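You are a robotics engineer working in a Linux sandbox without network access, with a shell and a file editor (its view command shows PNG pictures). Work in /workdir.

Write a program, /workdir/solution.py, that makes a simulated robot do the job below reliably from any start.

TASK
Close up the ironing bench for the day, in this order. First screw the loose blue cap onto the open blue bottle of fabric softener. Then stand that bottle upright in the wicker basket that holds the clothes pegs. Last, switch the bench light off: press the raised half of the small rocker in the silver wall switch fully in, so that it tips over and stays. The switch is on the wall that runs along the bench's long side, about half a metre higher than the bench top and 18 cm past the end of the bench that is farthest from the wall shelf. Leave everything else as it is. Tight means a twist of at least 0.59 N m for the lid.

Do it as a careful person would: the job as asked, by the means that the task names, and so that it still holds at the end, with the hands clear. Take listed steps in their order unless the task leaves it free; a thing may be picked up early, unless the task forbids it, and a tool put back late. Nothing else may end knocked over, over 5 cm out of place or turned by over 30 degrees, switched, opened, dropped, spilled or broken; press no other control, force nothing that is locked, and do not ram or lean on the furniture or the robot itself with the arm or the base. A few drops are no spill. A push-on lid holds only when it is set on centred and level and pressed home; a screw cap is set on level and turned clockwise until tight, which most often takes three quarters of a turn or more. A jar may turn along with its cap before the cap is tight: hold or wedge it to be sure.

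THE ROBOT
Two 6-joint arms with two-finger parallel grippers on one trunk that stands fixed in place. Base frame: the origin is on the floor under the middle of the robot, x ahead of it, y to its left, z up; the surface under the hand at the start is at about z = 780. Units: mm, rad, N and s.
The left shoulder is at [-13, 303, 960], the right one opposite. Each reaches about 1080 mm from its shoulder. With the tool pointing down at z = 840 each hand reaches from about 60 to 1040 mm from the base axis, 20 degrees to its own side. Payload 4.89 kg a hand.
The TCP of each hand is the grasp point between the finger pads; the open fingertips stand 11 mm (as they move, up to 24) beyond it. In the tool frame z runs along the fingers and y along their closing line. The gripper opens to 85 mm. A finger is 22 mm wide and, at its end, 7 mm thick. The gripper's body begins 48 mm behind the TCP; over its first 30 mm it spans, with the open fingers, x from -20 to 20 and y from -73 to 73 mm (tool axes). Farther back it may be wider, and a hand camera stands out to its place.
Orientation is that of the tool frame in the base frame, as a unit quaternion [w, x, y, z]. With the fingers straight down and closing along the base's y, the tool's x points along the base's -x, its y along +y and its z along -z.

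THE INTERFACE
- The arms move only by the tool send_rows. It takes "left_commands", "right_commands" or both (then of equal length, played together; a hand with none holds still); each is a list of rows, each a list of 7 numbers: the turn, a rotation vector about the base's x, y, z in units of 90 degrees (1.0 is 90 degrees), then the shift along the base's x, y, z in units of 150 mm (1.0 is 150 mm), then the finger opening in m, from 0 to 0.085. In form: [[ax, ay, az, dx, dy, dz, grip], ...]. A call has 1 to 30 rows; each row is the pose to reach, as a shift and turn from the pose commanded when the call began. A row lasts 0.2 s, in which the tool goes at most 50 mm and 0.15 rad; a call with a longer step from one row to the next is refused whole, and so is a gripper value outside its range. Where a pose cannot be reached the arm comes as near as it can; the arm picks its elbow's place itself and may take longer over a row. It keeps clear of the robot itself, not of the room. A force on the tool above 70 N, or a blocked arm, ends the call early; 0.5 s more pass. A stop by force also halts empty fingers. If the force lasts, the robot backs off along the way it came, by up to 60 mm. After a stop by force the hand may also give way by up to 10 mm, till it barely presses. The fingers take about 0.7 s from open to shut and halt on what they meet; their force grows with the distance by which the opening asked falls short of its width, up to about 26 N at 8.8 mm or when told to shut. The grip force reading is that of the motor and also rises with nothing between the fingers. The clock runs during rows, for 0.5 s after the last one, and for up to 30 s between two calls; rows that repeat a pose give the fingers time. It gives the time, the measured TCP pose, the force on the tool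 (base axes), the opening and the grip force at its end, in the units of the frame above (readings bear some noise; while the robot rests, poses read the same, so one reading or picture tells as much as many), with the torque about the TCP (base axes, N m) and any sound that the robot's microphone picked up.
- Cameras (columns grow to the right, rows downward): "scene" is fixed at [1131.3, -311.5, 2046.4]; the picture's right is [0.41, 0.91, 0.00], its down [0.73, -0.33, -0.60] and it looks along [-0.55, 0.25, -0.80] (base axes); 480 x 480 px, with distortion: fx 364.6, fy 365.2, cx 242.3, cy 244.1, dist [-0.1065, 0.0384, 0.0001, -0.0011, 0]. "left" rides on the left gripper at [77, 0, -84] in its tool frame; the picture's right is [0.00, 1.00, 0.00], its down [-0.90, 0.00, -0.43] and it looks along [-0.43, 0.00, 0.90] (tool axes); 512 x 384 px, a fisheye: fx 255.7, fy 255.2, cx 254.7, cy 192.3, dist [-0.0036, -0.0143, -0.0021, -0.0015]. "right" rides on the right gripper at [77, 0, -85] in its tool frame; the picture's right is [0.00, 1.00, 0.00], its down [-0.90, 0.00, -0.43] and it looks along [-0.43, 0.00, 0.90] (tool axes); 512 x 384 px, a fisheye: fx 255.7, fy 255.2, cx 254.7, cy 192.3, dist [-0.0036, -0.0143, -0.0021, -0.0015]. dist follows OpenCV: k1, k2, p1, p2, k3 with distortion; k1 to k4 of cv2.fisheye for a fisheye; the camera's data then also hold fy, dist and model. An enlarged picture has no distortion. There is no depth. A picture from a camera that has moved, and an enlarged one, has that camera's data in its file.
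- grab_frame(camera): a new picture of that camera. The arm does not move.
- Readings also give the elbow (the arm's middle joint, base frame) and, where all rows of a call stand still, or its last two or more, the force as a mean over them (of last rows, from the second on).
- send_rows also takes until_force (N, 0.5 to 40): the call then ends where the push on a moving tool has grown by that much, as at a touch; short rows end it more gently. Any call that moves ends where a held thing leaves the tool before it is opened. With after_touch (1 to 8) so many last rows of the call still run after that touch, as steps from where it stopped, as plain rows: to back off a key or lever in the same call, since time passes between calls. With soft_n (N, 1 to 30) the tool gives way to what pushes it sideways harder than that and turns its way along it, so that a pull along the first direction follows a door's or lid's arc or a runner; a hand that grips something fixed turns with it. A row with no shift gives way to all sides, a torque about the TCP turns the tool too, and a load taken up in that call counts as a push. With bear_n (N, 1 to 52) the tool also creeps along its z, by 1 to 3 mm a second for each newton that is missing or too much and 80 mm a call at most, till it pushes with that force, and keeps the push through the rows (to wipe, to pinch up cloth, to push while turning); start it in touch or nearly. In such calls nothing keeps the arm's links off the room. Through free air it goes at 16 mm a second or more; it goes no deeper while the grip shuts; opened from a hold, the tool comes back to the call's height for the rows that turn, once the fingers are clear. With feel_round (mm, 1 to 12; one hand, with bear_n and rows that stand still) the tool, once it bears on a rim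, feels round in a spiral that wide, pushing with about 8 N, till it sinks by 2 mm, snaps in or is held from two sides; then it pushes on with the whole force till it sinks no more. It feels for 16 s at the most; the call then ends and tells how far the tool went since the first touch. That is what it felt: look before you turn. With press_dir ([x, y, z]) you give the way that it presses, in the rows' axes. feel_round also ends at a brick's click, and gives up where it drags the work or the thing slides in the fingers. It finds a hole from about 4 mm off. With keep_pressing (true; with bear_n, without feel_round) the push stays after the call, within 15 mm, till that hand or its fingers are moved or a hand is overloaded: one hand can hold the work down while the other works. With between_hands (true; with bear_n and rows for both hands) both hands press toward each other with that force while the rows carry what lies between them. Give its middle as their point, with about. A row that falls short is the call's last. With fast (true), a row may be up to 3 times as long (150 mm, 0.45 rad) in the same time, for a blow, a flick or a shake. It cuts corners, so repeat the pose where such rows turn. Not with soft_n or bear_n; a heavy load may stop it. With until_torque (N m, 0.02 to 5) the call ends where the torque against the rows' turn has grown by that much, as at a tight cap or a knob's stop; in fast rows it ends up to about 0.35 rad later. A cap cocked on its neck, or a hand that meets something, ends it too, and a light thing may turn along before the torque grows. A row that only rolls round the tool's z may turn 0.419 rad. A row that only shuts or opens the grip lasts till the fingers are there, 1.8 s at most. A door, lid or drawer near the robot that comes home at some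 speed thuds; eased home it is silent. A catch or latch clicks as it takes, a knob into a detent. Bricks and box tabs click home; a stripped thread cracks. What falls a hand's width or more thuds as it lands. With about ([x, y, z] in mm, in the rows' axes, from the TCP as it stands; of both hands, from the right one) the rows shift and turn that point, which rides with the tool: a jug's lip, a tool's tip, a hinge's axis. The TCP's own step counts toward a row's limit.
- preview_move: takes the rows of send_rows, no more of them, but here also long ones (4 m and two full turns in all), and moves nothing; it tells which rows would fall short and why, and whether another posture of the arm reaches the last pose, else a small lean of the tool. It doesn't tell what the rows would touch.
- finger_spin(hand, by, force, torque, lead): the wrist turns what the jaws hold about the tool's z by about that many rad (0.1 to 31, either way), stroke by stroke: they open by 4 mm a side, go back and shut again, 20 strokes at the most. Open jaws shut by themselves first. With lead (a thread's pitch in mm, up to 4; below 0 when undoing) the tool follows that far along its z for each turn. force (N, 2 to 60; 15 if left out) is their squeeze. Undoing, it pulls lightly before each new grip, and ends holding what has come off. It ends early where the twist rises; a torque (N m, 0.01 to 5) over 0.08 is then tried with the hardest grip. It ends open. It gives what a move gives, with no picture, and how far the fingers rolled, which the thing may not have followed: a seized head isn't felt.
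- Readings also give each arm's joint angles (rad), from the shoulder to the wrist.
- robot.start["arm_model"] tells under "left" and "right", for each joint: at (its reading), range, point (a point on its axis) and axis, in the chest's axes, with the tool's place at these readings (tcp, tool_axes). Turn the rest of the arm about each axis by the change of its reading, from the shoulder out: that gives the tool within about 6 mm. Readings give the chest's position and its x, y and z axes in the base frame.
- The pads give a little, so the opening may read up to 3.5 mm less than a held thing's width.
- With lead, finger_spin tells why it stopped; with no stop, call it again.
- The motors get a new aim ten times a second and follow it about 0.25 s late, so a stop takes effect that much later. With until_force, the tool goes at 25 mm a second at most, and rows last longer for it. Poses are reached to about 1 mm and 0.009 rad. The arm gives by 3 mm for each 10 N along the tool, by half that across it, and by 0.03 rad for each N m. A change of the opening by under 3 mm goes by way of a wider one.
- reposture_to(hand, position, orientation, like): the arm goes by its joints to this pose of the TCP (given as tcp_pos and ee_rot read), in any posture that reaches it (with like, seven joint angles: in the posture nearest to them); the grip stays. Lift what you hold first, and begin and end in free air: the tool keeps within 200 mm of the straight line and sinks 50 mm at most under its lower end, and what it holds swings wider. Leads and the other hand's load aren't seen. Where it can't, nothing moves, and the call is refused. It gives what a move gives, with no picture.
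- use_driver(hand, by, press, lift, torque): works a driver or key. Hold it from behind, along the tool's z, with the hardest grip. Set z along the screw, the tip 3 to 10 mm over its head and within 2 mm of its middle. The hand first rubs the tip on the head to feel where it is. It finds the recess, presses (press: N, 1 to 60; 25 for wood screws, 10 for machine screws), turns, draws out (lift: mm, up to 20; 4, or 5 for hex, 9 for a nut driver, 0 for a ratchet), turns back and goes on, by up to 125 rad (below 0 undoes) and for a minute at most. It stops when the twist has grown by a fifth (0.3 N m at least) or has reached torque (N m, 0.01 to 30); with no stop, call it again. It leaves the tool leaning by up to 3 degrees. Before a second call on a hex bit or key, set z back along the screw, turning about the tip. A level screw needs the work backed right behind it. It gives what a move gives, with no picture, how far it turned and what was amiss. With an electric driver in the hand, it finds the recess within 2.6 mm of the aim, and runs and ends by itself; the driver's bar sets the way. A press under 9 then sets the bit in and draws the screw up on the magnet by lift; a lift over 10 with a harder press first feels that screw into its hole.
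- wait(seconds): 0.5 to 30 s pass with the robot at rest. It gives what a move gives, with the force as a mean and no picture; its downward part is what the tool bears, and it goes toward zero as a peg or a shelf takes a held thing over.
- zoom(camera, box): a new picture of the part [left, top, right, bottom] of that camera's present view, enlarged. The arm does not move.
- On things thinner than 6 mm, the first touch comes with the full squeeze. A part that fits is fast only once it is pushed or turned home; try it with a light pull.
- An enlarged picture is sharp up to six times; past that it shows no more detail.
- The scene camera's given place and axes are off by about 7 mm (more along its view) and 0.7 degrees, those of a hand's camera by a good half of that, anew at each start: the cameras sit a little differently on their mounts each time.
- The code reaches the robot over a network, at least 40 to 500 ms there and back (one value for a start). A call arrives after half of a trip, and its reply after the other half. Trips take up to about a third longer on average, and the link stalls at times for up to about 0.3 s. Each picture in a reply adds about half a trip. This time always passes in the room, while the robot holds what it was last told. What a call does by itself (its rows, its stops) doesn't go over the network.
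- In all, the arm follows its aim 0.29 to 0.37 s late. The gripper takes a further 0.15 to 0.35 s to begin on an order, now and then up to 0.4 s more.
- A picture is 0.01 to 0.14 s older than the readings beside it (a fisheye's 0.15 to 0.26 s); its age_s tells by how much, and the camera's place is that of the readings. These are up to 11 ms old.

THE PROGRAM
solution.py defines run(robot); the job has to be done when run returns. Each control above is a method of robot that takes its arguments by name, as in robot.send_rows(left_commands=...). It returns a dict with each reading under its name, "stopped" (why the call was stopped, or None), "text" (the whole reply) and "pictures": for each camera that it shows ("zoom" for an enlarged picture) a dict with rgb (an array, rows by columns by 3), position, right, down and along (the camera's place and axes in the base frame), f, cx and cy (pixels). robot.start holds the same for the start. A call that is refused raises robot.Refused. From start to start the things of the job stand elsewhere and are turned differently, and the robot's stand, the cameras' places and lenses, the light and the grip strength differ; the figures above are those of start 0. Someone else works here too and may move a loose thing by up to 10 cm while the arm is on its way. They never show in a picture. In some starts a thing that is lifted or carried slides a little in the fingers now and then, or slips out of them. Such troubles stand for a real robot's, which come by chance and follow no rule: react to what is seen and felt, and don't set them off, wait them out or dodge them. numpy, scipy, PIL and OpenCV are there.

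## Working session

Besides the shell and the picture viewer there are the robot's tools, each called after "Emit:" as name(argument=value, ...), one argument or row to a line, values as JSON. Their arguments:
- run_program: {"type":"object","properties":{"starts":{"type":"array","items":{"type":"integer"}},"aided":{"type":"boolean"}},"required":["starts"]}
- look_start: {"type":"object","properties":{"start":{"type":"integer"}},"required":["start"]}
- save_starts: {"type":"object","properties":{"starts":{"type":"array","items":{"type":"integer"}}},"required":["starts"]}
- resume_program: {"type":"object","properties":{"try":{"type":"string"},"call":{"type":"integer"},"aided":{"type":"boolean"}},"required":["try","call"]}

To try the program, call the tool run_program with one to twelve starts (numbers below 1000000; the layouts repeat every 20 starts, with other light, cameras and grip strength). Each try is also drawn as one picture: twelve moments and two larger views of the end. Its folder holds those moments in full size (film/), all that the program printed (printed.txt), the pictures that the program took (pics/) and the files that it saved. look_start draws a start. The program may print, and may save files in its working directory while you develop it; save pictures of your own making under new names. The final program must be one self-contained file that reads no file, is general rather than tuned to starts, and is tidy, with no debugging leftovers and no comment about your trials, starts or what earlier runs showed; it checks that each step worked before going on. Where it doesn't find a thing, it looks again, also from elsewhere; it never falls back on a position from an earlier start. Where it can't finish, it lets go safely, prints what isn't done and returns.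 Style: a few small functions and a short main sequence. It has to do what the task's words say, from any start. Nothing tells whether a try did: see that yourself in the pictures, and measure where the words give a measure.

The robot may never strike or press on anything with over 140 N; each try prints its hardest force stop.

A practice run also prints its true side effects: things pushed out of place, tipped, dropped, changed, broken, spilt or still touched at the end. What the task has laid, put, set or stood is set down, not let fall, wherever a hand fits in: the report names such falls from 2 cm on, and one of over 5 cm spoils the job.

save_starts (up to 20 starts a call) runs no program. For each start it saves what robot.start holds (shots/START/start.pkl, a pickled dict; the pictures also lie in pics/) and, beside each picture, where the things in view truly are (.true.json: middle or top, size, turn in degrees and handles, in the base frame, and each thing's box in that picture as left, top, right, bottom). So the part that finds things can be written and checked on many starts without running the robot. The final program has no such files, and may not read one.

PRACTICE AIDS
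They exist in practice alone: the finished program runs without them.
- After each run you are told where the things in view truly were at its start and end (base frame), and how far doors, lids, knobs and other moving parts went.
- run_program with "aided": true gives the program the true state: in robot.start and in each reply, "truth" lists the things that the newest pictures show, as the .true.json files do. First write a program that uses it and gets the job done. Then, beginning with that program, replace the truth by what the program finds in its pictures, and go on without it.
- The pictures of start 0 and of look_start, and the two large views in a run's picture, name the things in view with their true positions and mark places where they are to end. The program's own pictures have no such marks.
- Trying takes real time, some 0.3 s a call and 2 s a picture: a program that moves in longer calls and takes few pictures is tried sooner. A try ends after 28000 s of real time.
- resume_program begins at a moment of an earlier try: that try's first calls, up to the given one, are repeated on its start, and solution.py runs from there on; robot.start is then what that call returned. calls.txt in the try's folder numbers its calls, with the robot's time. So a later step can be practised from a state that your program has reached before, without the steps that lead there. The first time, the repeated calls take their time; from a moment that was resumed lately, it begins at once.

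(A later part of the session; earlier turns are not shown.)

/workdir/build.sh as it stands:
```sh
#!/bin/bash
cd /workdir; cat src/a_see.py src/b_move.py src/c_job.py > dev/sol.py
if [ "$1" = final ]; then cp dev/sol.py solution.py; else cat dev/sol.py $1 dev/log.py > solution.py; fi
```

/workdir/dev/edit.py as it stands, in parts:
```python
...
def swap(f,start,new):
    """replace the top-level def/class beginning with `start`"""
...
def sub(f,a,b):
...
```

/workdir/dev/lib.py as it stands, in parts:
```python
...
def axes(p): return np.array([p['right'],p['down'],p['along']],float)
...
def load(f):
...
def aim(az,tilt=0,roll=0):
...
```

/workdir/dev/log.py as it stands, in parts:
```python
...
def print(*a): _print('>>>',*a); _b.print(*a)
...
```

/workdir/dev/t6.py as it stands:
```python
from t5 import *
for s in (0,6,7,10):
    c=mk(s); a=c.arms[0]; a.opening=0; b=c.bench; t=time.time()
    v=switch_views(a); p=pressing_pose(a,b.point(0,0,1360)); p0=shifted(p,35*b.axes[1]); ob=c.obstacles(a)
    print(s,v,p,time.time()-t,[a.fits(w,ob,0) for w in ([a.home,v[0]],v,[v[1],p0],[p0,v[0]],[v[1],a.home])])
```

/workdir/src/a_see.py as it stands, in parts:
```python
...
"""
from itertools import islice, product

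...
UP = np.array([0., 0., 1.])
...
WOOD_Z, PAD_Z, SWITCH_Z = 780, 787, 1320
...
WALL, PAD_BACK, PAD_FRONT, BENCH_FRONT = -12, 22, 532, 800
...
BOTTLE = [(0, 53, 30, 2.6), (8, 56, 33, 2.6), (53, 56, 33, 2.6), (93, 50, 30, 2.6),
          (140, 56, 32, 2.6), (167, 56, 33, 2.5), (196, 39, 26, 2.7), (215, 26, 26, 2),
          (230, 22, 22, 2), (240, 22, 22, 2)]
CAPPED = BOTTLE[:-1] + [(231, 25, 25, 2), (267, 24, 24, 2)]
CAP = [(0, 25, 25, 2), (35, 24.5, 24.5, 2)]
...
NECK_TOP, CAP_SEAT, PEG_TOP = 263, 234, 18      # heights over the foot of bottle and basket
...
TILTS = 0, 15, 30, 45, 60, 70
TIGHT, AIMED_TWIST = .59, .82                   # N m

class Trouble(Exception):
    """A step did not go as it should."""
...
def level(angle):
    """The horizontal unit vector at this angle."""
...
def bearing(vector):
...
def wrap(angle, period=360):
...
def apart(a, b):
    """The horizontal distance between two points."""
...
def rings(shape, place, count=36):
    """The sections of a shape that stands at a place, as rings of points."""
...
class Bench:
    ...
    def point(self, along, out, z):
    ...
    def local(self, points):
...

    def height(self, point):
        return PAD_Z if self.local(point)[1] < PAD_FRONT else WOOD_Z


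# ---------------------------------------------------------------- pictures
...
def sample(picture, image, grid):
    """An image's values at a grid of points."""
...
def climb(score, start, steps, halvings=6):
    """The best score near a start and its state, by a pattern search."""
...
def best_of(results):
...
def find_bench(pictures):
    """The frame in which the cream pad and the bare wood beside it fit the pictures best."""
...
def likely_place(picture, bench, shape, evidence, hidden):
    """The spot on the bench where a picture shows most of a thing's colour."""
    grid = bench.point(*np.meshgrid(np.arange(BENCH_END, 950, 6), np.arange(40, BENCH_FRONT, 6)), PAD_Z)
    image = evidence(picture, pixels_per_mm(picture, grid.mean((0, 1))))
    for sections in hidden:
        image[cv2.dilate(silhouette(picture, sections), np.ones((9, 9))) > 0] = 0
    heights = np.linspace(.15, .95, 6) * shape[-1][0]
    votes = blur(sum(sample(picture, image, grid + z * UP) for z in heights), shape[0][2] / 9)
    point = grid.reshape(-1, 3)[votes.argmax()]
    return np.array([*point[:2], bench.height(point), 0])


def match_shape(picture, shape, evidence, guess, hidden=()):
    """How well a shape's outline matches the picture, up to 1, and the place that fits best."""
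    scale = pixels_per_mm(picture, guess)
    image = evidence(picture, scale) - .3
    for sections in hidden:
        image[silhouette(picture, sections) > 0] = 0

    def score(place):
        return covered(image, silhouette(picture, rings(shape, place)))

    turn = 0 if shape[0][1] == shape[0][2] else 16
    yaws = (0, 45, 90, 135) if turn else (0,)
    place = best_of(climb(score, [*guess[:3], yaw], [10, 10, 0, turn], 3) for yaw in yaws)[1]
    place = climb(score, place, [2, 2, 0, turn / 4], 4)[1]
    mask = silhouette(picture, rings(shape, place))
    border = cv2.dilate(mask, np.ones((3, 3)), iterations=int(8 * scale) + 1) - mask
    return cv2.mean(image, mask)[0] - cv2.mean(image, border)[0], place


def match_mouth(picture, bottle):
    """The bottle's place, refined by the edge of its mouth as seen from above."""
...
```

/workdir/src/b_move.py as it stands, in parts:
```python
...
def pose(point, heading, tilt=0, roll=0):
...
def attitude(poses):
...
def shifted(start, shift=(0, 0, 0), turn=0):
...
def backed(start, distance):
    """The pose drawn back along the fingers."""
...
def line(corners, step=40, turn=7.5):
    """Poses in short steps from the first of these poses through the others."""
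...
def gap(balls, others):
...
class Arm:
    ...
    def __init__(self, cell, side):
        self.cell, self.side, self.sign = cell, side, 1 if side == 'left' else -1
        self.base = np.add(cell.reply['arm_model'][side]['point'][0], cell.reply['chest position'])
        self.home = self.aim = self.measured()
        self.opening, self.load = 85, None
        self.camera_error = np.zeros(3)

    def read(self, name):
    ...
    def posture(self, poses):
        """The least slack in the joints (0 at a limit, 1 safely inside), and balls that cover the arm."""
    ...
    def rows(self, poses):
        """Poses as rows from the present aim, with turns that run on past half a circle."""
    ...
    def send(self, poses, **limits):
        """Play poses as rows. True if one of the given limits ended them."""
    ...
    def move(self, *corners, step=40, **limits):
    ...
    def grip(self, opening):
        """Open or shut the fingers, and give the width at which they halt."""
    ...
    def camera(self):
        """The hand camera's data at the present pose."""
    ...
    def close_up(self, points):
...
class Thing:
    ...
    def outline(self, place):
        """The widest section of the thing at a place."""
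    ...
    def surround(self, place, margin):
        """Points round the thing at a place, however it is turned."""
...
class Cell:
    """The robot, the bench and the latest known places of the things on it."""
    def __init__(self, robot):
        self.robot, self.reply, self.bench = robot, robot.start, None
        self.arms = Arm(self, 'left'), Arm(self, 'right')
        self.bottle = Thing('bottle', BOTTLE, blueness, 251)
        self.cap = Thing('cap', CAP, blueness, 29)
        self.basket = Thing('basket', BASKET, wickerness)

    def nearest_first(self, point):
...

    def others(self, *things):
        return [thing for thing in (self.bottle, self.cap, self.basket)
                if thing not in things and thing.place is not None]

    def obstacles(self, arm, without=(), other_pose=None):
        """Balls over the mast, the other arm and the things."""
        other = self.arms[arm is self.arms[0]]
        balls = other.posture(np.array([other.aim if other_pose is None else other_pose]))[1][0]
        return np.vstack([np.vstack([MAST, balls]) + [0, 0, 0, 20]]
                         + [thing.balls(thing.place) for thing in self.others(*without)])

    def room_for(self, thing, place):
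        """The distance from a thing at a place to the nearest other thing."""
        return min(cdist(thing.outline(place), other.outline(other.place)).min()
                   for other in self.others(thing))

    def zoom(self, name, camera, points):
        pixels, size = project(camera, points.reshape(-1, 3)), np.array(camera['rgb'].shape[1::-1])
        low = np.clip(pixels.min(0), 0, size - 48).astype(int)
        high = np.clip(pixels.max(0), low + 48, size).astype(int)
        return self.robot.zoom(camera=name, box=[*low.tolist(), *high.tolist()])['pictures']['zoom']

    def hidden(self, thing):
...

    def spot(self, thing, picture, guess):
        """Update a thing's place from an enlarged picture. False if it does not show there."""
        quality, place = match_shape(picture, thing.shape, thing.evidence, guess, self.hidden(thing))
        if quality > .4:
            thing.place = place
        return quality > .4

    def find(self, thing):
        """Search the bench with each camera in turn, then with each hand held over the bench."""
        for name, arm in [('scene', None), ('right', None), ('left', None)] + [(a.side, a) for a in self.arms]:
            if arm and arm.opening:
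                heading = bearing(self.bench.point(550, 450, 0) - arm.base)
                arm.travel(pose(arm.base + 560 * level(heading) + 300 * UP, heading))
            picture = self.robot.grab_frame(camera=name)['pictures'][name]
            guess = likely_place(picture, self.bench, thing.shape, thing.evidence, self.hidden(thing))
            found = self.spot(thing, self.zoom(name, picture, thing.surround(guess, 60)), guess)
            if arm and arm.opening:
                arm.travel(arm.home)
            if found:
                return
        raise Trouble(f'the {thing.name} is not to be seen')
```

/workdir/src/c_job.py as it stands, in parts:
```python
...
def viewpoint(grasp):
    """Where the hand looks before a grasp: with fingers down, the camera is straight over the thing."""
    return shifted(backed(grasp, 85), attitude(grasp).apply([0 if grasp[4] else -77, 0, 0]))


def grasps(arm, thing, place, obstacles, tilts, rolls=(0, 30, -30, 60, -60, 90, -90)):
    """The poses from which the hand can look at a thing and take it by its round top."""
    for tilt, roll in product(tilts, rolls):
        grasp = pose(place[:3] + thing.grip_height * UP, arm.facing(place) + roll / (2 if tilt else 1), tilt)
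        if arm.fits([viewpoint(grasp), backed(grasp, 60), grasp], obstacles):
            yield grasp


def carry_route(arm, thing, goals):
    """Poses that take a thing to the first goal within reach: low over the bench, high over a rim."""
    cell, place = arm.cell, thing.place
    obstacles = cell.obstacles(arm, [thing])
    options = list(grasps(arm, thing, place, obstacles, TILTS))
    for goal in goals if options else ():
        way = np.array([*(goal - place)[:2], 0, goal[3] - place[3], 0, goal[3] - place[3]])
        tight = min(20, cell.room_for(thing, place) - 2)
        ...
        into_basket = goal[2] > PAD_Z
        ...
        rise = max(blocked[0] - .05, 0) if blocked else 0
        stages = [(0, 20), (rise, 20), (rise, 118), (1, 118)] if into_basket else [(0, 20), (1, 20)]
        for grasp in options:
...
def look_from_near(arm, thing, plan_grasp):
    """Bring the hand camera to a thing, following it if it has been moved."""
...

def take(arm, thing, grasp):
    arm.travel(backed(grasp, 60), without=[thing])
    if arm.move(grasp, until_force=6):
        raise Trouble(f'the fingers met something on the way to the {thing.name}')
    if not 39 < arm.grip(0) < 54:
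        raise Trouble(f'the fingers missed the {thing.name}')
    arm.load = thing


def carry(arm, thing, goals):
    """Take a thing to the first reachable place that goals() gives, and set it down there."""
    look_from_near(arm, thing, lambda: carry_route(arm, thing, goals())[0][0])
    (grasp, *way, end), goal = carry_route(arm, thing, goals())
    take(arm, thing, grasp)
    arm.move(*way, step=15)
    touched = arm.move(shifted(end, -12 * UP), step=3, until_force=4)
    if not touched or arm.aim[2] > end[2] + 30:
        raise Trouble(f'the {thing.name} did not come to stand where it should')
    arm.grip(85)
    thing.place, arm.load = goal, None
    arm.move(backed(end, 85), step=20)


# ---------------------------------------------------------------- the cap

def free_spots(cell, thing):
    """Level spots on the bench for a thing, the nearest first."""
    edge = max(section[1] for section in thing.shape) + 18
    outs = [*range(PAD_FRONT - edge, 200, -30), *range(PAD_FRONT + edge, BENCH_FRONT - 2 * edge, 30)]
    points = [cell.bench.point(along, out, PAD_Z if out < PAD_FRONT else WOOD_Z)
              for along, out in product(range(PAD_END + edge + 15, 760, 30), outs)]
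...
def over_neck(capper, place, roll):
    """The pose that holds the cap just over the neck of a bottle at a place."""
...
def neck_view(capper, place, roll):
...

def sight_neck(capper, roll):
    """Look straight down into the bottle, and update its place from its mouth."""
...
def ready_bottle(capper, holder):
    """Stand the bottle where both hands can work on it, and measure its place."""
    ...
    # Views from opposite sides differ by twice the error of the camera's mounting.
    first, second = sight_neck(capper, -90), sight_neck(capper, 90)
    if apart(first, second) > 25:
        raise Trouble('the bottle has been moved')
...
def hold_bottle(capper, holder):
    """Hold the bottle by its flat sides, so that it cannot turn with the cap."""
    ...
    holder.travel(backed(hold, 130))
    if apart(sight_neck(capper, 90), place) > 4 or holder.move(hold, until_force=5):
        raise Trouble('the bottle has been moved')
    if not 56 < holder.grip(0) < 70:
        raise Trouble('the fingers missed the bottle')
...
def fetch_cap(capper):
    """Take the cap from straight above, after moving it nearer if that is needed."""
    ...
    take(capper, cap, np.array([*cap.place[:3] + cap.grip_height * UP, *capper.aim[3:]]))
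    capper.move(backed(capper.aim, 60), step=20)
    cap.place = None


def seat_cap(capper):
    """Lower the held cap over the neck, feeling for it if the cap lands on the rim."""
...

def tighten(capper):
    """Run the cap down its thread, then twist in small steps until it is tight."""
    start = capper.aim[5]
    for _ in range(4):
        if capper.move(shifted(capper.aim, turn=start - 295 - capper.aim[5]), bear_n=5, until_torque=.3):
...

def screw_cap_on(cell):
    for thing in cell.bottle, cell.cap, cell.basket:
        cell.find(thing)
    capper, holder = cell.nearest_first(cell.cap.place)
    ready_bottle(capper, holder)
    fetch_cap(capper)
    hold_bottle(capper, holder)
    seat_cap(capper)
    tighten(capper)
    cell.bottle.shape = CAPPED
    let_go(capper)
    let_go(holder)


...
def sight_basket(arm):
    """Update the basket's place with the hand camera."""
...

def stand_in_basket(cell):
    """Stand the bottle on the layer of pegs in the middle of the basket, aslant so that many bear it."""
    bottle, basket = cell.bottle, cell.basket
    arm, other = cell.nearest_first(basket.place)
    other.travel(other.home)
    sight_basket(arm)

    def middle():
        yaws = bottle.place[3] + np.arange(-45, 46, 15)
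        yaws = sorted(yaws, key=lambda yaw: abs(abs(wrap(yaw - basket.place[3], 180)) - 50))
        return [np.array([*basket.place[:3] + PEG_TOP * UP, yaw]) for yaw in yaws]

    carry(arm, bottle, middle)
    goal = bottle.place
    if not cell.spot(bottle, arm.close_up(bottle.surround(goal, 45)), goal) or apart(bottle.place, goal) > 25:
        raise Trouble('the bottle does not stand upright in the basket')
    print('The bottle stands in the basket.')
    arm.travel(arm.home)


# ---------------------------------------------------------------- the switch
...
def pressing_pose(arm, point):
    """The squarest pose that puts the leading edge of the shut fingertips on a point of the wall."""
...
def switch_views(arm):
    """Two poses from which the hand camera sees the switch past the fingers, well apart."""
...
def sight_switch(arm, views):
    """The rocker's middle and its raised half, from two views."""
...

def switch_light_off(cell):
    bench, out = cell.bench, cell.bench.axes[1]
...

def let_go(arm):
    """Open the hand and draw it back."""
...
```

```bash
cd /workdir && cat > /tmp/e.py <<'E'
import sys; sys.path.insert(0,'dev')
from edit import *
def method(f,name,new):
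    s=open(f).read(); i=s.index('\n    def '+name+'(')+1
    import re
    m=re.search(r'\n\n(?=    def |\n)',s[i:]); j=i+m.start() if m else len(s)-1
    open(f,'w').write(s[:i]+new.strip('\n')+s[j:])
open('dev/edit.py','a').write('''
def method(f,name,new):
    s=open(f).read(); i=s.index('\\n    def '+name+'(')+1
    m=re.search(r'\\n\\n(?=    def |\\n)',s[i:]); j=i+m.start() if m else len(s)-1
    open(f,'w').write(s[:i]+new.strip('\\n')+s[j:])
''')
f='src/a_see.py'
sub(f,'''
    def height(self, point):
        return PAD_Z if self.local(point)[1] < PAD_FRONT else WOOD_Z
''','')
sub(f,'''    point = grid.reshape(-1, 3)[votes.argmax()]
    return np.array([*point[:2], bench.height(point), 0])
''','''    return np.array([*grid.reshape(-1, 3)[votes.argmax()], 0])
''')
sub(f,'def match_shape(picture, shape, evidence, guess, hidden=()):','def match_shape(picture, shape, evidence, guess, hidden=(), free=(1, 1, 0)):')
sub(f,'''    turn = 0 if shape[0][1] == shape[0][2] else 16
    yaws = (0, 45, 90, 135) if turn else (0,)
    place = best_of(climb(score, [*guess[:3], yaw], [10, 10, 0, turn], 3) for yaw in yaws)[1]
    place = climb(score, place, [2, 2, 0, turn / 4], 4)[1]
''','''    steps = 10 * np.array([*free, 0 if shape[0][1] == shape[0][2] else 1.6])
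    yaws = (0, 45, 90, 135) if steps[3] else (0,)
    place = best_of(climb(score, [*guess[:3], yaw], steps, 3) for yaw in yaws)[1]
    place = climb(score, place, steps / 5, 4)[1]
''')

f='src/b_move.py'
sub(f,"self.opening, self.load = 85, None","self.opening, self.load, self.trail = 85, None, []")
method(f,'fits','''
    def margin(self, corners, obstacles, spare=0):
        """The least room along these poses, in joint slack or in cm from wall, bench and obstacles."""
        slack, balls = self.posture(line([corners[0], *corners], 25, 10))
        if slack < spare - 1:
            return slack - spare
        _, out, z = self.cell.bench.local(balls) - balls[..., 3]
        room = min((out - np.where(z < 940, PAD_BACK + 20, WALL + 4)).min(), z.min() - WOOD_Z,
                   out[:, :-4].min() - WALL - 20, z[:, :-4].min() - PAD_Z - 15, gap(balls, obstacles))
        return min(slack - spare, room / 10)

    def fits(self, corners, obstacles, spare=1):
        return self.margin(corners, obstacles, spare) > 0
''')
method(f,'travel','''
    def travel(self, goal, without=()):
        """Go to a pose through free air, by the first of a few ways that is clear."""
        start, end = (shifted(p, UP * max(0, 1140 - p[2])) for p in (self.aim, goal))
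        outs = [[], [start]] + [[backed(self.aim, distance)] for distance in (100, 200)]
        obstacles = self.cell.obstacles(self, without)
        needed = np.clip(self.margin([self.aim], obstacles) - .1, -2, 0)
        for middle, first, last in product([[], [self.home]], outs, [[], [end], [backed(goal, 100)]]):
            poses = line([self.aim, *first, *middle, *last, goal], 50, 20)
            if self.margin(poses, obstacles) > needed:
                spread = poses[np.unique(np.linspace(0, len(poses) - 1, 30).astype(int))]
                if 'would fall short' not in self.cell.robot.preview_move(**self.rows(spread))['text']:
                    return self.move(*first, *middle, *last, goal)
        raise Trouble(f'the {self.side} arm finds no clear way')
''')
sub(f,"Thing('bottle', BOTTLE, blueness, 251)","Thing('bottle', BOTTLE, blueness, 245)")
method(f,'others','''
    def others(self, *things):
        """The things that stand on the bench, but for these."""
        return [thing for thing in (self.bottle, self.cap, self.basket) if thing.place is not None
                and thing not in [*things, *(arm.load for arm in self.arms)]]

    def ground(self, thing, place):
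        """The height of what a thing at a place stands on."""
        if self.basket in self.others(thing):
            rim = self.basket.outline(self.basket.place).astype(np.float32)
            if cv2.pointPolygonTest(rim, tuple(place[:2]), False) > 0:
                return PAD_Z + PEG_TOP
        return PAD_Z if self.bench.local(place)[1] < PAD_FRONT else WOOD_Z
''')
method(f,'spot','''
    def spot(self, thing, picture, guess):
        """Update a thing's place from an enlarged picture. False if it does not show there."""
        guess = np.array([*guess[:2], self.ground(thing, guess), 0])
        quality, place = match_shape(picture, thing.shape, thing.evidence, guess, self.hidden(thing))
        if quality > .4:
            thing.place = place
        return quality > .4
''')
method(f,'find','''
    def find(self, thing):
        """Search the bench with each camera in turn, then with each hand held over the bench."""
        for name, arm in [('scene', None), ('right', None), ('left', None)] + [(a.side, a) for a in self.arms]:
            if arm:
                self.park()
                heading = bearing(self.bench.point(550, 450, 0) - arm.base)
                arm.travel(pose(arm.base + 560 * level(heading) + 300 * UP, heading))
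            picture = self.frame(name)
            guess = likely_place(picture, self.bench, thing.shape, thing.evidence, self.hidden(thing))
            if self.spot(thing, self.zoom(name, picture, thing.surround(guess, 60)), guess):
                return arm and self.park()
        raise Trouble(f'the {thing.name} is not to be seen')

    def park(self):
        """Bring both arms home, first the one that has the clearer way."""
        for arm in sorted(self.arms, key=lambda arm: -arm.margin([arm.aim, arm.home], self.obstacles(arm))):
            if not np.allclose(arm.aim, arm.home):
                arm.travel(arm.home)
''')
sub(f,'''    def zoom(self, name''','''    def frame(self, name):
        return self.robot.grab_frame(camera=name)['pictures'][name]

    def zoom(self, name''')

f='src/c_job.py'
sub(f,"stages = [(0, 20), (rise, 20), (rise, 118), (1, 118)] if into_basket else [(0, 20), (1, 20)]","stages = [(0, 35), (rise, 35), (rise, 130), (1, 130)] if into_basket else [(0, 35), (1, 35)]")
sub(f,"shifted(backed(grasp, 85), attitude","shifted(backed(grasp, 90), attitude")
sub(f,"[viewpoint(grasp), backed(grasp, 60), grasp]","[viewpoint(grasp), backed(grasp, 75), grasp]")
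swap(f,'def take','''
def take(arm, thing, grasp):
    arm.travel(backed(grasp, 75), without=[thing])
    if arm.move(grasp, until_force=6):
        raise Trouble(f'the fingers met something on the way to the {thing.name}')
    if not 39 < arm.grip(0) < 56:
        raise Trouble(f'the fingers missed the {thing.name}')


def set_down(arm, end):
    """Lower the held thing until it is felt to stand, and open the hand."""
    end = np.array([*arm.aim[:2], *end[2:]])
    if not (arm.move(shifted(end, 6 * UP), until_force=4)
            or arm.move(shifted(end, -25 * UP), step=2.5, until_force=4)) or arm.aim[2] > end[2] + 50:
        raise Trouble(f'the {arm.load.name} did not come to stand where it should')
    arm.load = None
    arm.grip(85)


def let_go(arm):
    """Put back what the hand still carries, open the hand and draw it back."""
    if arm.load and arm.read('grip_width') > 30:
        arm.travel(arm.trail[-1])
        arm.move(*arm.trail[:0:-1], step=20)
        set_down(arm, arm.trail[0])
    arm.load = None
    if arm.aim[2] < PAD_Z + 320:
        arm.grip(85)
        arm.move(backed(arm.aim, 130 if arm.aim[4] > 45 else 80), step=20)
''')
swap(f,'def carry(','''
def carry(arm, thing, goals):
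    """Take a thing to the first reachable place that goals() gives, and set it down there."""
    look_from_near(arm, thing, lambda: carry_route(arm, thing, goals())[0][0])
    (grasp, *way, end), goal = carry_route(arm, thing, goals())
    take(arm, thing, grasp)
    arm.load, arm.trail = thing, [grasp, *way]
    arm.move(*way, step=20)
    # A bottle that has slid in the fingers hangs aslant; its torque tells where its foot is.
    foot = np.cross(arm.read('wrist_torque'), UP) * SWAY
    if np.linalg.norm(foot) > 10:
        arm.move(shifted(arm.aim, -foot.clip(-35, 35)), step=10)
    set_down(arm, end)
    thing.place = goal
    arm.move(backed(shifted(arm.aim, (end - arm.aim)[2] * UP), 85), step=20)
''')
swap(f,'def sight_neck','''
def sight_neck(capper):
    """Update the bottle's place from straight above: by its outline and, if it is open, its mouth."""
    bottle = capper.cell.bottle
    picture = capper.close_up(rings([(165, 78, 78, 2)], bottle.place))
    if not capper.cell.spot(bottle, picture, bottle.place):
        raise Trouble('the bottle is not where it stood')
    quality, place = match_mouth(picture, bottle.place)
    if quality > .3 and bottle.shape is BOTTLE:
        bottle.place = place
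    return bottle.place
''')
sub(f,'''    first, second = sight_neck(capper, -90), sight_neck(capper, 90)
''','''    capper.travel(neck_view(capper, bottle.place, -90))
    first = sight_neck(capper)
    capper.travel(neck_view(capper, bottle.place, 90))
    second = sight_neck(capper)
''')
sub(f,'''    if apart(sight_neck(capper, 90), place) > 4 or holder.move(hold, until_force=5):
        raise Trouble('the bottle has been moved')
''','''    for goal in backed(hold, 70), hold:
        if apart(sight_neck(capper), place) > 4 or holder.move(goal, until_force=5):
            raise Trouble('the bottle has been moved')
''')
sub(f,"    sight_neck(capper, 90)\n","    sight_neck(capper)\n")
sub(f,'''    capper.move(backed(capper.aim, 60), step=20)
    cap.place = None
''','''    capper.load, capper.trail = cap, [capper.aim, backed(capper.aim, 60)]
    capper.move(capper.trail[-1], step=20)
''')
swap(f,'def seat_cap','''
def cap_slide(capper):
    """How far the held cap has slid in the fingers, as the hand camera sees it."""
    cap = capper.cell.cap
    meant = np.array([*capper.read('tcp_pos') - cap.grip_height * UP, 0])
    quality, place = match_shape(capper.close_up(cap.surround(meant, 25)), CAP, blueness, meant, free=(1, 1, 1))
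    if quality < .4:
        raise Trouble('the cap does not show in the hand')
    return (place - meant)[:3]


def seat_cap(capper):
    """Lower the held cap over the neck, feeling for it if the cap lands on the rim."""
    cell, bottle = capper.cell, capper.cell.bottle
    slide = cap_slide(capper)
    print('slide', attitude(capper.aim).inv().apply(slide))
    above = over_neck(capper, bottle.place, 160)
    seated_z = bottle.place[2] + CAP_SEAT + cell.cap.grip_height - slide[2]
    capper.move(above, step=15)
    capper.move(shifted(above, (seated_z - 10 - above[2]) * UP), until_force=3)
    for press in dict(bear_n=8), dict(bear_n=10, feel_round=6), dict(bear_n=10, feel_round=10):
        if capper.aim[2] > seated_z + 12:
            capper.send([capper.aim] * 10, **press)
    if capper.aim[2] > seated_z + 12 or capper.read('grip_width') < 44:
        capper.move(above, step=15)
        raise Trouble('the cap did not go over the neck')
    capper.load = cell.cap.place = None
    bottle.shape, bottle.grip_height = CAPPED, 234
''')
swap(f,'def screw_cap_on','''
def screw_cap_on(cell):
    for thing in cell.bottle, cell.basket, cell.cap:
        cell.find(thing)
    capper, holder = cell.nearest_first(cell.cap.place)
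    ready_bottle(capper, holder)
    fetch_cap(capper)
    hold_bottle(capper, holder)
    seat_cap(capper)
    tighten(capper)
    let_go(capper)
    let_go(holder)
''')
swap(f,'def stand_in_basket','''
def stand_in_basket(cell):
    """Stand the bottle on the layer of pegs in the middle of the basket, aslant so that many bear it."""
    bottle, basket = cell.bottle, cell.basket
    arm = cell.nearest_first(basket.place)[0]

    def middle():
        yaws = bottle.place[3] + np.arange(-45, 46, 15)
        yaws = sorted(yaws, key=lambda yaw: abs(abs(wrap(yaw - basket.place[3], 180)) - 50))
        return [np.array([*basket.place[:3] + PEG_TOP * UP, yaw]) for yaw in yaws]

    cell.find(bottle)
    sight_basket(arm)
    carry(arm, bottle, middle)
    upright = cell.spot(bottle, arm.close_up(bottle.surround(bottle.place, 45)), bottle.place)
    sight_basket(arm)
    if not upright or apart(bottle.place, basket.place) > 30:
        raise Trouble('the bottle does not stand upright in the middle of the basket')
    print('The bottle stands in the basket.')
''')
swap(f,'def switch_light_off','''
def brightness(cell):
    """How bright the bench's pad is in the scene camera."""
    picture = cell.frame('scene')
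    grid = cell.bench.point(*np.meshgrid(np.arange(400, 900, 10), np.arange(100, 500, 10)), PAD_Z)
    return sample(picture, picture['rgb'], grid).mean()


def switch_light_off(cell):
    bench, out = cell.bench, cell.bench.axes[1]
    arm, lit = cell.nearest_first(bench.origin)[0], brightness(cell)
    arm.grip(0)
    middle, raised = sight_switch(arm, switch_views(arm))
    for height, force in (17, 10), (20, 18), (-17, 10):
        touch = pressing_pose(arm, middle + raised * height * UP)
        arm.travel(shifted(touch, 35 * out))
        arm.move(shifted(touch, -18 * out), step=2.5, until_force=force)
        clicked = 'click' in cell.reply['text']
        arm.move(shifted(touch, 35 * out), step=15)
        cell.park()
        print(clicked, lit, brightness(cell) / lit)
        if clicked:
            return print('The light is switched off.')
    raise Trouble('the rocker did not tip over')
''')
s=open(f).read(); i=s.rindex('def let_go')
open(f,'w').write(s[:i]+'''def clear_hands(cell):
    """Let go safely, the upper hand first, and park the arms."""
    for action in [partial(let_go, arm) for arm in sorted(cell.arms, key=lambda arm: -arm.aim[2])] + [cell.park]:
        try:
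            action()
        except (Trouble, cell.robot.Refused) as trouble:
            print(f'While clearing the hands: {trouble}.')


def attempt(cell, step):
    """Do a step, and begin it anew after a trouble. True once it is done."""
    for _ in range(6):
        try:
            step(cell)
            return True
        except (Trouble, cell.robot.Refused) as trouble:
            print(f'Trouble: {trouble}.')
        finally:
            clear_hands(cell)
    return False


def run(robot):
    cell = Cell(robot)
    _, cell.bench = find_bench(list(robot.start['pictures'].values()))
    steps = [screw_cap_on, stand_in_basket, switch_light_off]
    while steps and attempt(cell, steps[0]):
        steps.pop(0)
    for step in steps:
        print('Not done:', step.__name__.replace('_', ' '))
''')
sub(f,'''    tighten(capper)
    let_go(capper)
    let_go(holder)
''','''    tighten(capper)
''')
f='src/a_see.py'
sub(f,'from itertools','from functools import partial\nfrom itertools')
sub(f,'TIGHT, AIMED','SWAY = 160                                      # mm at the foot of a hanging bottle for each N m\nTIGHT, AIMED')
E
python /tmp/e.py; ./build.sh; cd dev; python t5.py | cut -c1-150 | head -8; python t6.py
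```

```text
0 right stage 356 turn 33 at [404. 606.] grasp [-75.   0.] hold [-84.  60.] 1.9s basket [-7.  0.]
1 right hold [-74.  60.] 0.0s basket [-7. 15.]
2 right stage 98 turn -5 at [614. 458.] grasp [-45.   0.] hold [-74.  60.] 0.1s basket [-8. 15.]
3 right stage 43 turn -36 at [644. 398.] grasp [51.  0.] hold [-46.  60.] 0.1s basket [-6. 60.]
4 right stage 19 turn 54 at [584. 428.] grasp [-6.  0.] hold [-72.  60.] 0.1s basket [-4. 30.]
5 right stage 146 turn -52 at [614. 458.] grasp [-105.    0.] hold [-26.  60.] 0.1s basket [-8. 15.]
6 right hold [-84.  60.] 0.0s basket [-0. 30.]
7 left stage 170 turn 31 at [374. 428.] grasp [1. 0.] hold [34. 60.] 1.6s basket [0. 0.]
0 [array([ 563.,  230., 1349.,   15.,   60.,   15.]), array([ 473.,  382., 1367.,   50.,   50.,   50.])] [ 614.  360. 1358.   35.   70.   35.] 0.051937103271484375 [np.True_, np.True_, np.True_, np.True_, np.True_]
6 [array([ 598.,  194., 1349.,   15.,   60.,   15.]), array([ 537.,  276., 1398.,   85.,   30.,   85.])] [ 648.  325. 1358.   30.   70.   30.] 0.05090689659118652 [np.True_, np.True_, np.False_, np.True_, np.True_]
7 [array([ 132.,  561., 1383.,  145.,   40.,  145.]), array([ 280.,  669., 1375.,  110.,   45.,  110.])] [ 139.  690. 1367.  125.   50.  125.] 0.1953737735748291 [np.True_, np.True_, np.True_, np.True_, np.True_]
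10 [array([ 159.,  510., 1375.,  135.,   45.,  135.]), array([ 225.,  506., 1339.,  155.,   65.,  155.])] [ 185.  640. 1369.  115.   45.  115.] 0.15909814834594727 [np.True_, np.True_, np.False_, np.True_, np.True_]
```

Emit:
run_program(
  starts=[14,15,16,17,18,19,20,21,22,23,5,6],
  aided=true,
)

```text
start 14: the program ran to its end; ended at 105 s after 64 calls; force stops 0; side effects: none; picture: runs/016_start14/film.png
truly, at the start (base frame, mm): fabric softener middle [662.0, -334.0, 918.0], turned 5.0 degrees; wicker basket middle [833.0, -202.0, 832.0], turned -29.0 degrees; bench light switch rocker middle [633.0, 378.0, 1343.0], turned to 7.0 degrees (shut -7.0, open 7.0)
truly, at the end (base frame, mm): fabric softener middle [662.0, -340.0, 918.0], turned 4.0 degrees; wicker basket middle [833.0, -202.0, 832.0], turned -29.0 degrees; bench light switch rocker middle [633.0, 378.0, 1343.0], turned to 7.0 degrees (shut -7.0, open 7.0); lid middle [662.0, -340.0, 1036.0], turned -132.0 degrees
truly, parts that move: bench light switch rocker turns from -7 (shut) to 7 (open) degrees: 7 at the start, 7 to 7 on the way, 7 at the end
slide [ 5.5 -0.5 -1.5]
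The cap is tight: 0.86 N m.
While clearing the hands: the left arm finds no clear way.
Trouble: the right arm finds no clear way.
While clearing the hands: the left arm finds no clear way.
Trouble: the right arm finds no clear way.
While clearing the hands: the left arm finds no clear way.
Trouble: the right arm finds no clear way.
While clearing the hands: the left arm finds no clear way.
Trouble: the right arm finds no clear way.
While clearing the hands: the left arm finds no clear way.
Trouble: the right arm finds no clear way.
While clearing the hands: the left arm finds no clear way.
Trouble: the right arm finds no clear way.
While clearing the hands: the left arm finds no clear way.
Not done: stand in basket
Not done: switch light off

start 15: the program ran to its end; ended at 179 s after 101 calls; force stops 0; side effects: none; picture: runs/016_start15/film.png
truly, at the start (base frame, mm): fabric softener middle [838.0, -483.0, 918.0], turned -125.0 degrees; wicker basket middle [900.0, -199.0, 832.0], turned -128.0 degrees; bench light switch rocker middle [633.0, 378.0, 1343.0], turned to 7.0 degrees (shut -7.0, open 7.0)
truly, at the end (base frame, mm): fabric softener middle [898.0, -202.0, 936.0], turned -6.0 degrees; wicker basket middle [900.0, -199.0, 832.0], turned -128.0 degrees; bench light switch rocker middle [633.0, 378.0, 1343.0], turned to 7.0 degrees (shut -7.0, open 7.0); lid middle [898.0, -202.0, 1054.0], turned -85.0 degrees; clothes peg middle [821.0, -208.0, 800.0], turned -122.0 degrees
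truly, parts that move: bench light switch rocker turns from -7 (shut) to 7 (open) degrees: 7 at the start, 7 to 7 on the way, 7 at the end
slide [ 2.  2. -2.]
The cap is tight: 0.85 N m.
While clearing the hands: the left arm finds no clear way.
The bottle stands in the basket.
While clearing the hands: the left arm finds no clear way.
Trouble: the switch cannot be looked at.
While clearing the hands: the left arm finds no clear way.
Trouble: the switch cannot be looked at.
While clearing the hands: the left arm finds no clear way.
Trouble: the switch cannot be looked at.
While clearing the hands: the left arm finds no clear way.
Trouble: the switch cannot be looked at.
While clearing the hands: the left arm finds no clear way.
Trouble: the switch cannot be looked at.
While clearing the hands: the left arm finds no clear way.
Trouble: the switch cannot be looked at.
While clearing the hands: the left arm finds no clear way.
Not done: switch light off

start 16: the program ran to its end; ended at 203 s after 107 calls; force stops 0; side effects: none; picture: runs/016_start16/film.png
truly, at the start (base frame, mm): fabric softener middle [701.0, -258.0, 918.0], turned -135.0 degrees; wicker basket middle [943.0, -189.0, 832.0], turned -21.0 degrees; bench light switch rocker middle [633.0, 378.0, 1343.0], turned to 7.0 degrees (shut -7.0, open 7.0)
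truly, at the end (base frame, mm): fabric softener middle [936.0, -185.0, 936.0], turned -155.0 degrees; wicker basket middle [943.0, -189.0, 832.0], turned -21.0 degrees; bench light switch rocker middle [633.0, 378.0, 1343.0], turned to -7.0 degrees (shut -7.0, open 7.0)
truly, parts that move: bench light switch rocker turns from -7 (shut) to 7 (open) degrees: 7 at the start, -7 to 7 on the way, -7 at the end
slide [ 2.4  1.1 -0. ]
The cap is tight: 0.91 N m.
The bottle stands in the basket.
True 184.44083333333333 0.4226621906754198
The light is switched off.

start 17: the program ran to its end; ended at 194 s after 92 calls; force stops 0; side effects: none; picture: runs/016_start17/film.png
truly, at the start (base frame, mm): fabric softener middle [714.0, -313.0, 918.0], turned 137.0 degrees; wicker basket middle [859.0, -127.0, 832.0], turned -98.0 degrees; bench light switch rocker middle [668.0, 342.0, 1343.0], turned to 7.0 degrees (shut -7.0, open 7.0)
truly, at the end (base frame, mm): fabric softener middle [856.0, -134.0, 936.0], turned 125.0 degrees; wicker basket middle [859.0, -127.0, 832.0], turned -98.0 degrees; bench light switch rocker middle [668.0, 342.0, 1343.0], turned to -7.0 degrees (shut -7.0, open 7.0)
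truly, parts that move: bench light switch rocker turns from -7 (shut) to 7 (open) degrees: 7 at the start, -7 to 7 on the way, -7 at the end
slide [ 0.5  0.5 -0.3]
The cap is tight: 0.86 N m.
The bottle stands in the basket.
True 163.51633333333334 0.4020108082984574
The light is switched off.

start 18: the program ran to its end; ended at 274 s after 196 calls; force stops 0; side effects: none; picture: runs/016_start18/film.png
truly, at the start (base frame, mm): fabric softener middle [781.0, -398.0, 918.0], turned 17.0 degrees; wicker basket middle [953.0, -200.0, 832.0], turned -78.0 degrees; bench light switch rocker middle [633.0, 378.0, 1343.0], turned to 7.0 degrees (shut -7.0, open 7.0)
truly, at the end (base frame, mm): fabric softener middle [955.0, -200.0, 936.0], turned -22.0 degrees; wicker basket middle [953.0, -200.0, 832.0], turned -78.0 degrees; bench light switch rocker middle [633.0, 378.0, 1343.0], turned to 7.0 degrees (shut -7.0, open 7.0)
truly, parts that move: bench light switch rocker turns from -7 (shut) to 7 (open) degrees: 7 at the start, 7 to 7 on the way, 7 at the end
slide [ 2.9 -1.2 -6.2]
The cap is tight: 0.90 N m.
Trouble: stopped in row 12 (right hand): the held thing left the tool; the commanded pose is now the measured one.
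Trouble: the fingers met something on the way to the bottle.
Trouble: the hand camera does not find the basket.
Trouble: the hand camera does not find the basket.
Trouble: the hand camera does not find the basket.
Trouble: the hand camera does not find the basket.
Not done: stand in basket
Not done: switch light off

start 19: the program ran to its end; ended at 242 s after 133 calls; force stops 0; side effects: none; picture: runs/016_start19/film.png
truly, at the start (base frame, mm): fabric softener middle [915.0, 189.0, 918.0], turned -39.0 degrees; wicker basket middle [695.0, 385.0, 832.0], turned 80.0 degrees; bench light switch rocker middle [180.0, 665.0, 1343.0], turned to 7.0 degrees (shut -7.0, open 7.0)
truly, at the end (base frame, mm): fabric softener middle [689.0, 383.0, 936.0], turned -48.0 degrees; wicker basket middle [695.0, 385.0, 832.0], turned 80.0 degrees; bench light switch rocker middle [180.0, 665.0, 1343.0], turned to -7.0 degrees (shut -7.0, open 7.0)
truly, parts that move: bench light switch rocker turns from -7 (shut) to 7 (open) degrees: 7 at the start, -7 to 7 on the way, -7 at the end
slide [2.1 0.5 3. ]
The cap is tight: 0.88 N m.
The bottle stands in the basket.
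True 173.79833333333335 0.40898646899183916
The light is switched off.

start 20: the program ran to its end; ended at 196 s after 103 calls; force stops 0; side effects: none; picture: runs/016_start20/film.png
truly, at the start (base frame, mm): fabric softener middle [815.0, -483.0, 918.0], turned 63.0 degrees; wicker basket middle [793.0, -203.0, 832.0], turned -140.0 degrees; bench light switch rocker middle [633.0, 378.0, 1343.0], turned to 7.0 degrees (shut -7.0, open 7.0)
truly, at the end (base frame, mm): fabric softener middle [790.0, -203.0, 936.0], turned 93.0 degrees; wicker basket middle [793.0, -203.0, 832.0], turned -140.0 degrees; bench light switch rocker middle [633.0, 378.0, 1343.0], turned to 7.0 degrees (shut -7.0, open 7.0); lid middle [790.0, -203.0, 1054.0], turned -138.0 degrees; clothes peg middle [713.0, -196.0, 800.0], turned -134.0 degrees; clothes peg middle [734.0, -203.0, 800.0], turned -127.0 degrees
truly, parts that move: bench light switch rocker turns from -7 (shut) to 7 (open) degrees: 7 at the start, 7 to 7 on the way, 7 at the end
slide [ 1.2 -2.   0. ]
The cap is tight: 0.82 N m.
While clearing the hands: the left arm finds no clear way.
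The bottle stands in the basket.
While clearing the hands: the left arm finds no clear way.
Trouble: the switch cannot be looked at.
While clearing the hands: the left arm finds no clear way.
Trouble: the switch cannot be looked at.
While clearing the hands: the left arm finds no clear way.
Trouble: the switch cannot be looked at.
While clearing the hands: the left arm finds no clear way.
Trouble: the switch cannot be looked at.
While clearing the hands: the left arm finds no clear way.
Trouble: the switch cannot be looked at.
While clearing the hands: the left arm finds no clear way.
Trouble: the switch cannot be looked at.
While clearing the hands: the left arm finds no clear way.
Not done: switch light off

start 21: the program ran to its end; ended at 169 s after 92 calls; force stops 0; side effects: none; picture: runs/016_start21/film.png
truly, at the start (base frame, mm): fabric softener middle [690.0, -357.0, 918.0], turned -74.0 degrees; wicker basket middle [856.0, -243.0, 832.0], turned 148.0 degrees; bench light switch rocker middle [633.0, 378.0, 1343.0], turned to 7.0 degrees (shut -7.0, open 7.0)
truly, at the end (base frame, mm): fabric softener middle [854.0, -244.0, 936.0], turned -91.0 degrees; wicker basket middle [856.0, -243.0, 832.0], turned 148.0 degrees; bench light switch rocker middle [633.0, 378.0, 1343.0], turned to -7.0 degrees (shut -7.0, open 7.0)
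truly, parts that move: bench light switch rocker turns from -7 (shut) to 7 (open) degrees: 7 at the start, -7 to 7 on the way, -7 at the end
slide [ 3.3  0.4 -5. ]
The cap is tight: 0.88 N m.
The bottle stands in the basket.
True 135.93816666666666 0.380572539720878
The light is switched off.

start 22: the program ran to its end; ended at 211 s after 101 calls; force stops 0; side effects: none; picture: runs/016_start22/film.png
truly, at the start (base frame, mm): fabric softener middle [784.0, -469.0, 918.0], turned 111.0 degrees; wicker basket middle [861.0, -228.0, 832.0], turned -35.0 degrees; bench light switch rocker middle [633.0, 378.0, 1343.0], turned to 7.0 degrees (shut -7.0, open 7.0)
truly, at the end (base frame, mm): fabric softener middle [859.0, -234.0, 936.0], turned 87.0 degrees; wicker basket middle [861.0, -228.0, 832.0], turned -35.0 degrees; bench light switch rocker middle [633.0, 378.0, 1343.0], turned to 7.0 degrees (shut -7.0, open 7.0); lid middle [859.0, -234.0, 1054.0], turned -159.0 degrees; clothes peg middle [815.0, -182.0, 800.0], turned -76.0 degrees; clothes peg middle [815.0, -231.0, 800.0], turned -28.0 degrees; clothes peg middle [855.0, -160.0, 800.0], turned -43.0 degrees; clothes peg middle [805.0, -248.0, 800.0], turned -24.0 degrees
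truly, parts that move: bench light switch rocker turns from -7 (shut) to 7 (open) degrees: 7 at the start, 7 to 7 on the way, 7 at the end
slide [ 4.3 -1.4  2.2]
The cap is tight: 0.83 N m.
While clearing the hands: the left arm finds no clear way.
The bottle stands in the basket.
While clearing the hands: the left arm finds no clear way.
Trouble: the switch cannot be looked at.
While clearing the hands: the left arm finds no clear way.
Trouble: the switch cannot be looked at.
While clearing the hands: the left arm finds no clear way.
Trouble: the switch cannot be looked at.
While clearing the hands: the left arm finds no clear way.
Trouble: the switch cannot be looked at.
While clearing the hands: the left arm finds no clear way.
Trouble: the switch cannot be looked at.
While clearing the hands: the left arm finds no clear way.
Trouble: the switch cannot be looked at.
While clearing the hands: the left arm finds no clear way.
Not done: switch light off

start 23: the program ran to its end; ended at 205 s after 104 calls; force stops 0; side effects: none; picture: runs/016_start23/film.png
truly, at the start (base frame, mm): fabric softener middle [798.0, -401.0, 918.0], turned -10.0 degrees; wicker basket middle [1020.0, -178.0, 832.0], turned 145.0 degrees; bench light switch rocker middle [633.0, 378.0, 1343.0], turned to 7.0 degrees (shut -7.0, open 7.0)
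truly, at the end (base frame, mm): fabric softener middle [1016.0, -172.0, 936.0], turned 6.0 degrees; wicker basket middle [1020.0, -178.0, 832.0], turned 145.0 degrees; bench light switch rocker middle [633.0, 378.0, 1343.0], turned to -7.0 degrees (shut -7.0, open 7.0)
truly, parts that move: bench light switch rocker turns from -7 (shut) to 7 (open) degrees: 7 at the start, -7 to 7 on the way, -7 at the end
slide [ 4.4 -1.   1. ]
The cap is tight: 0.83 N m.
The bottle stands in the basket.
True 160.08783333333332 0.4250874780198787
The light is switched off.

start 5: the program ran to its end; ended at 224 s after 107 calls; force stops 0; side effects: none; picture: runs/016_start5/film.png
truly, at the start (base frame, mm): fabric softener middle [840.0, -489.0, 918.0], turned -154.0 degrees; wicker basket middle [817.0, -133.0, 832.0], turned 128.0 degrees; bench light switch rocker middle [633.0, 378.0, 1343.0], turned to 7.0 degrees (shut -7.0, open 7.0)
truly, at the end (base frame, mm): fabric softener middle [817.0, -135.0, 936.0], turned 169.0 degrees; wicker basket middle [817.0, -133.0, 832.0], turned 128.0 degrees; bench light switch rocker middle [633.0, 378.0, 1343.0], turned to -7.0 degrees (shut -7.0, open 7.0)
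truly, parts that move: bench light switch rocker turns from -7 (shut) to 7 (open) degrees: 7 at the start, -7 to 7 on the way, -7 at the end
slide [ 1.4 -2.5 -3. ]
The cap is tight: 0.82 N m.
The bottle stands in the basket.
True 169.4195 0.37280045488663743
The light is switched off.

start 6: the program ran to its end; ended at 180 s after 91 calls; force stops 0; side effects: none; picture: runs/016_start6/film.png
truly, at the start (base frame, mm): fabric softener middle [675.0, -289.0, 918.0], turned 96.0 degrees; wicker basket middle [925.0, -195.0, 832.0], turned 75.0 degrees; bench light switch rocker middle [668.0, 342.0, 1343.0], turned to 7.0 degrees (shut -7.0, open 7.0)
truly, at the end (base frame, mm): fabric softener middle [917.0, -202.0, 936.0], turned 109.0 degrees; wicker basket middle [925.0, -195.0, 832.0], turned 75.0 degrees; bench light switch rocker middle [668.0, 342.0, 1343.0], turned to -7.0 degrees (shut -7.0, open 7.0)
truly, parts that move: bench light switch rocker turns from -7 (shut) to 7 (open) degrees: 7 at the start, -7 to 7 on the way, -7 at the end
slide [  1.7  -0.3 -12.5]
The cap is tight: 0.82 N m.
The bottle stands in the basket.
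True 154.2175 0.3339828488984713
The light is switched off.
```

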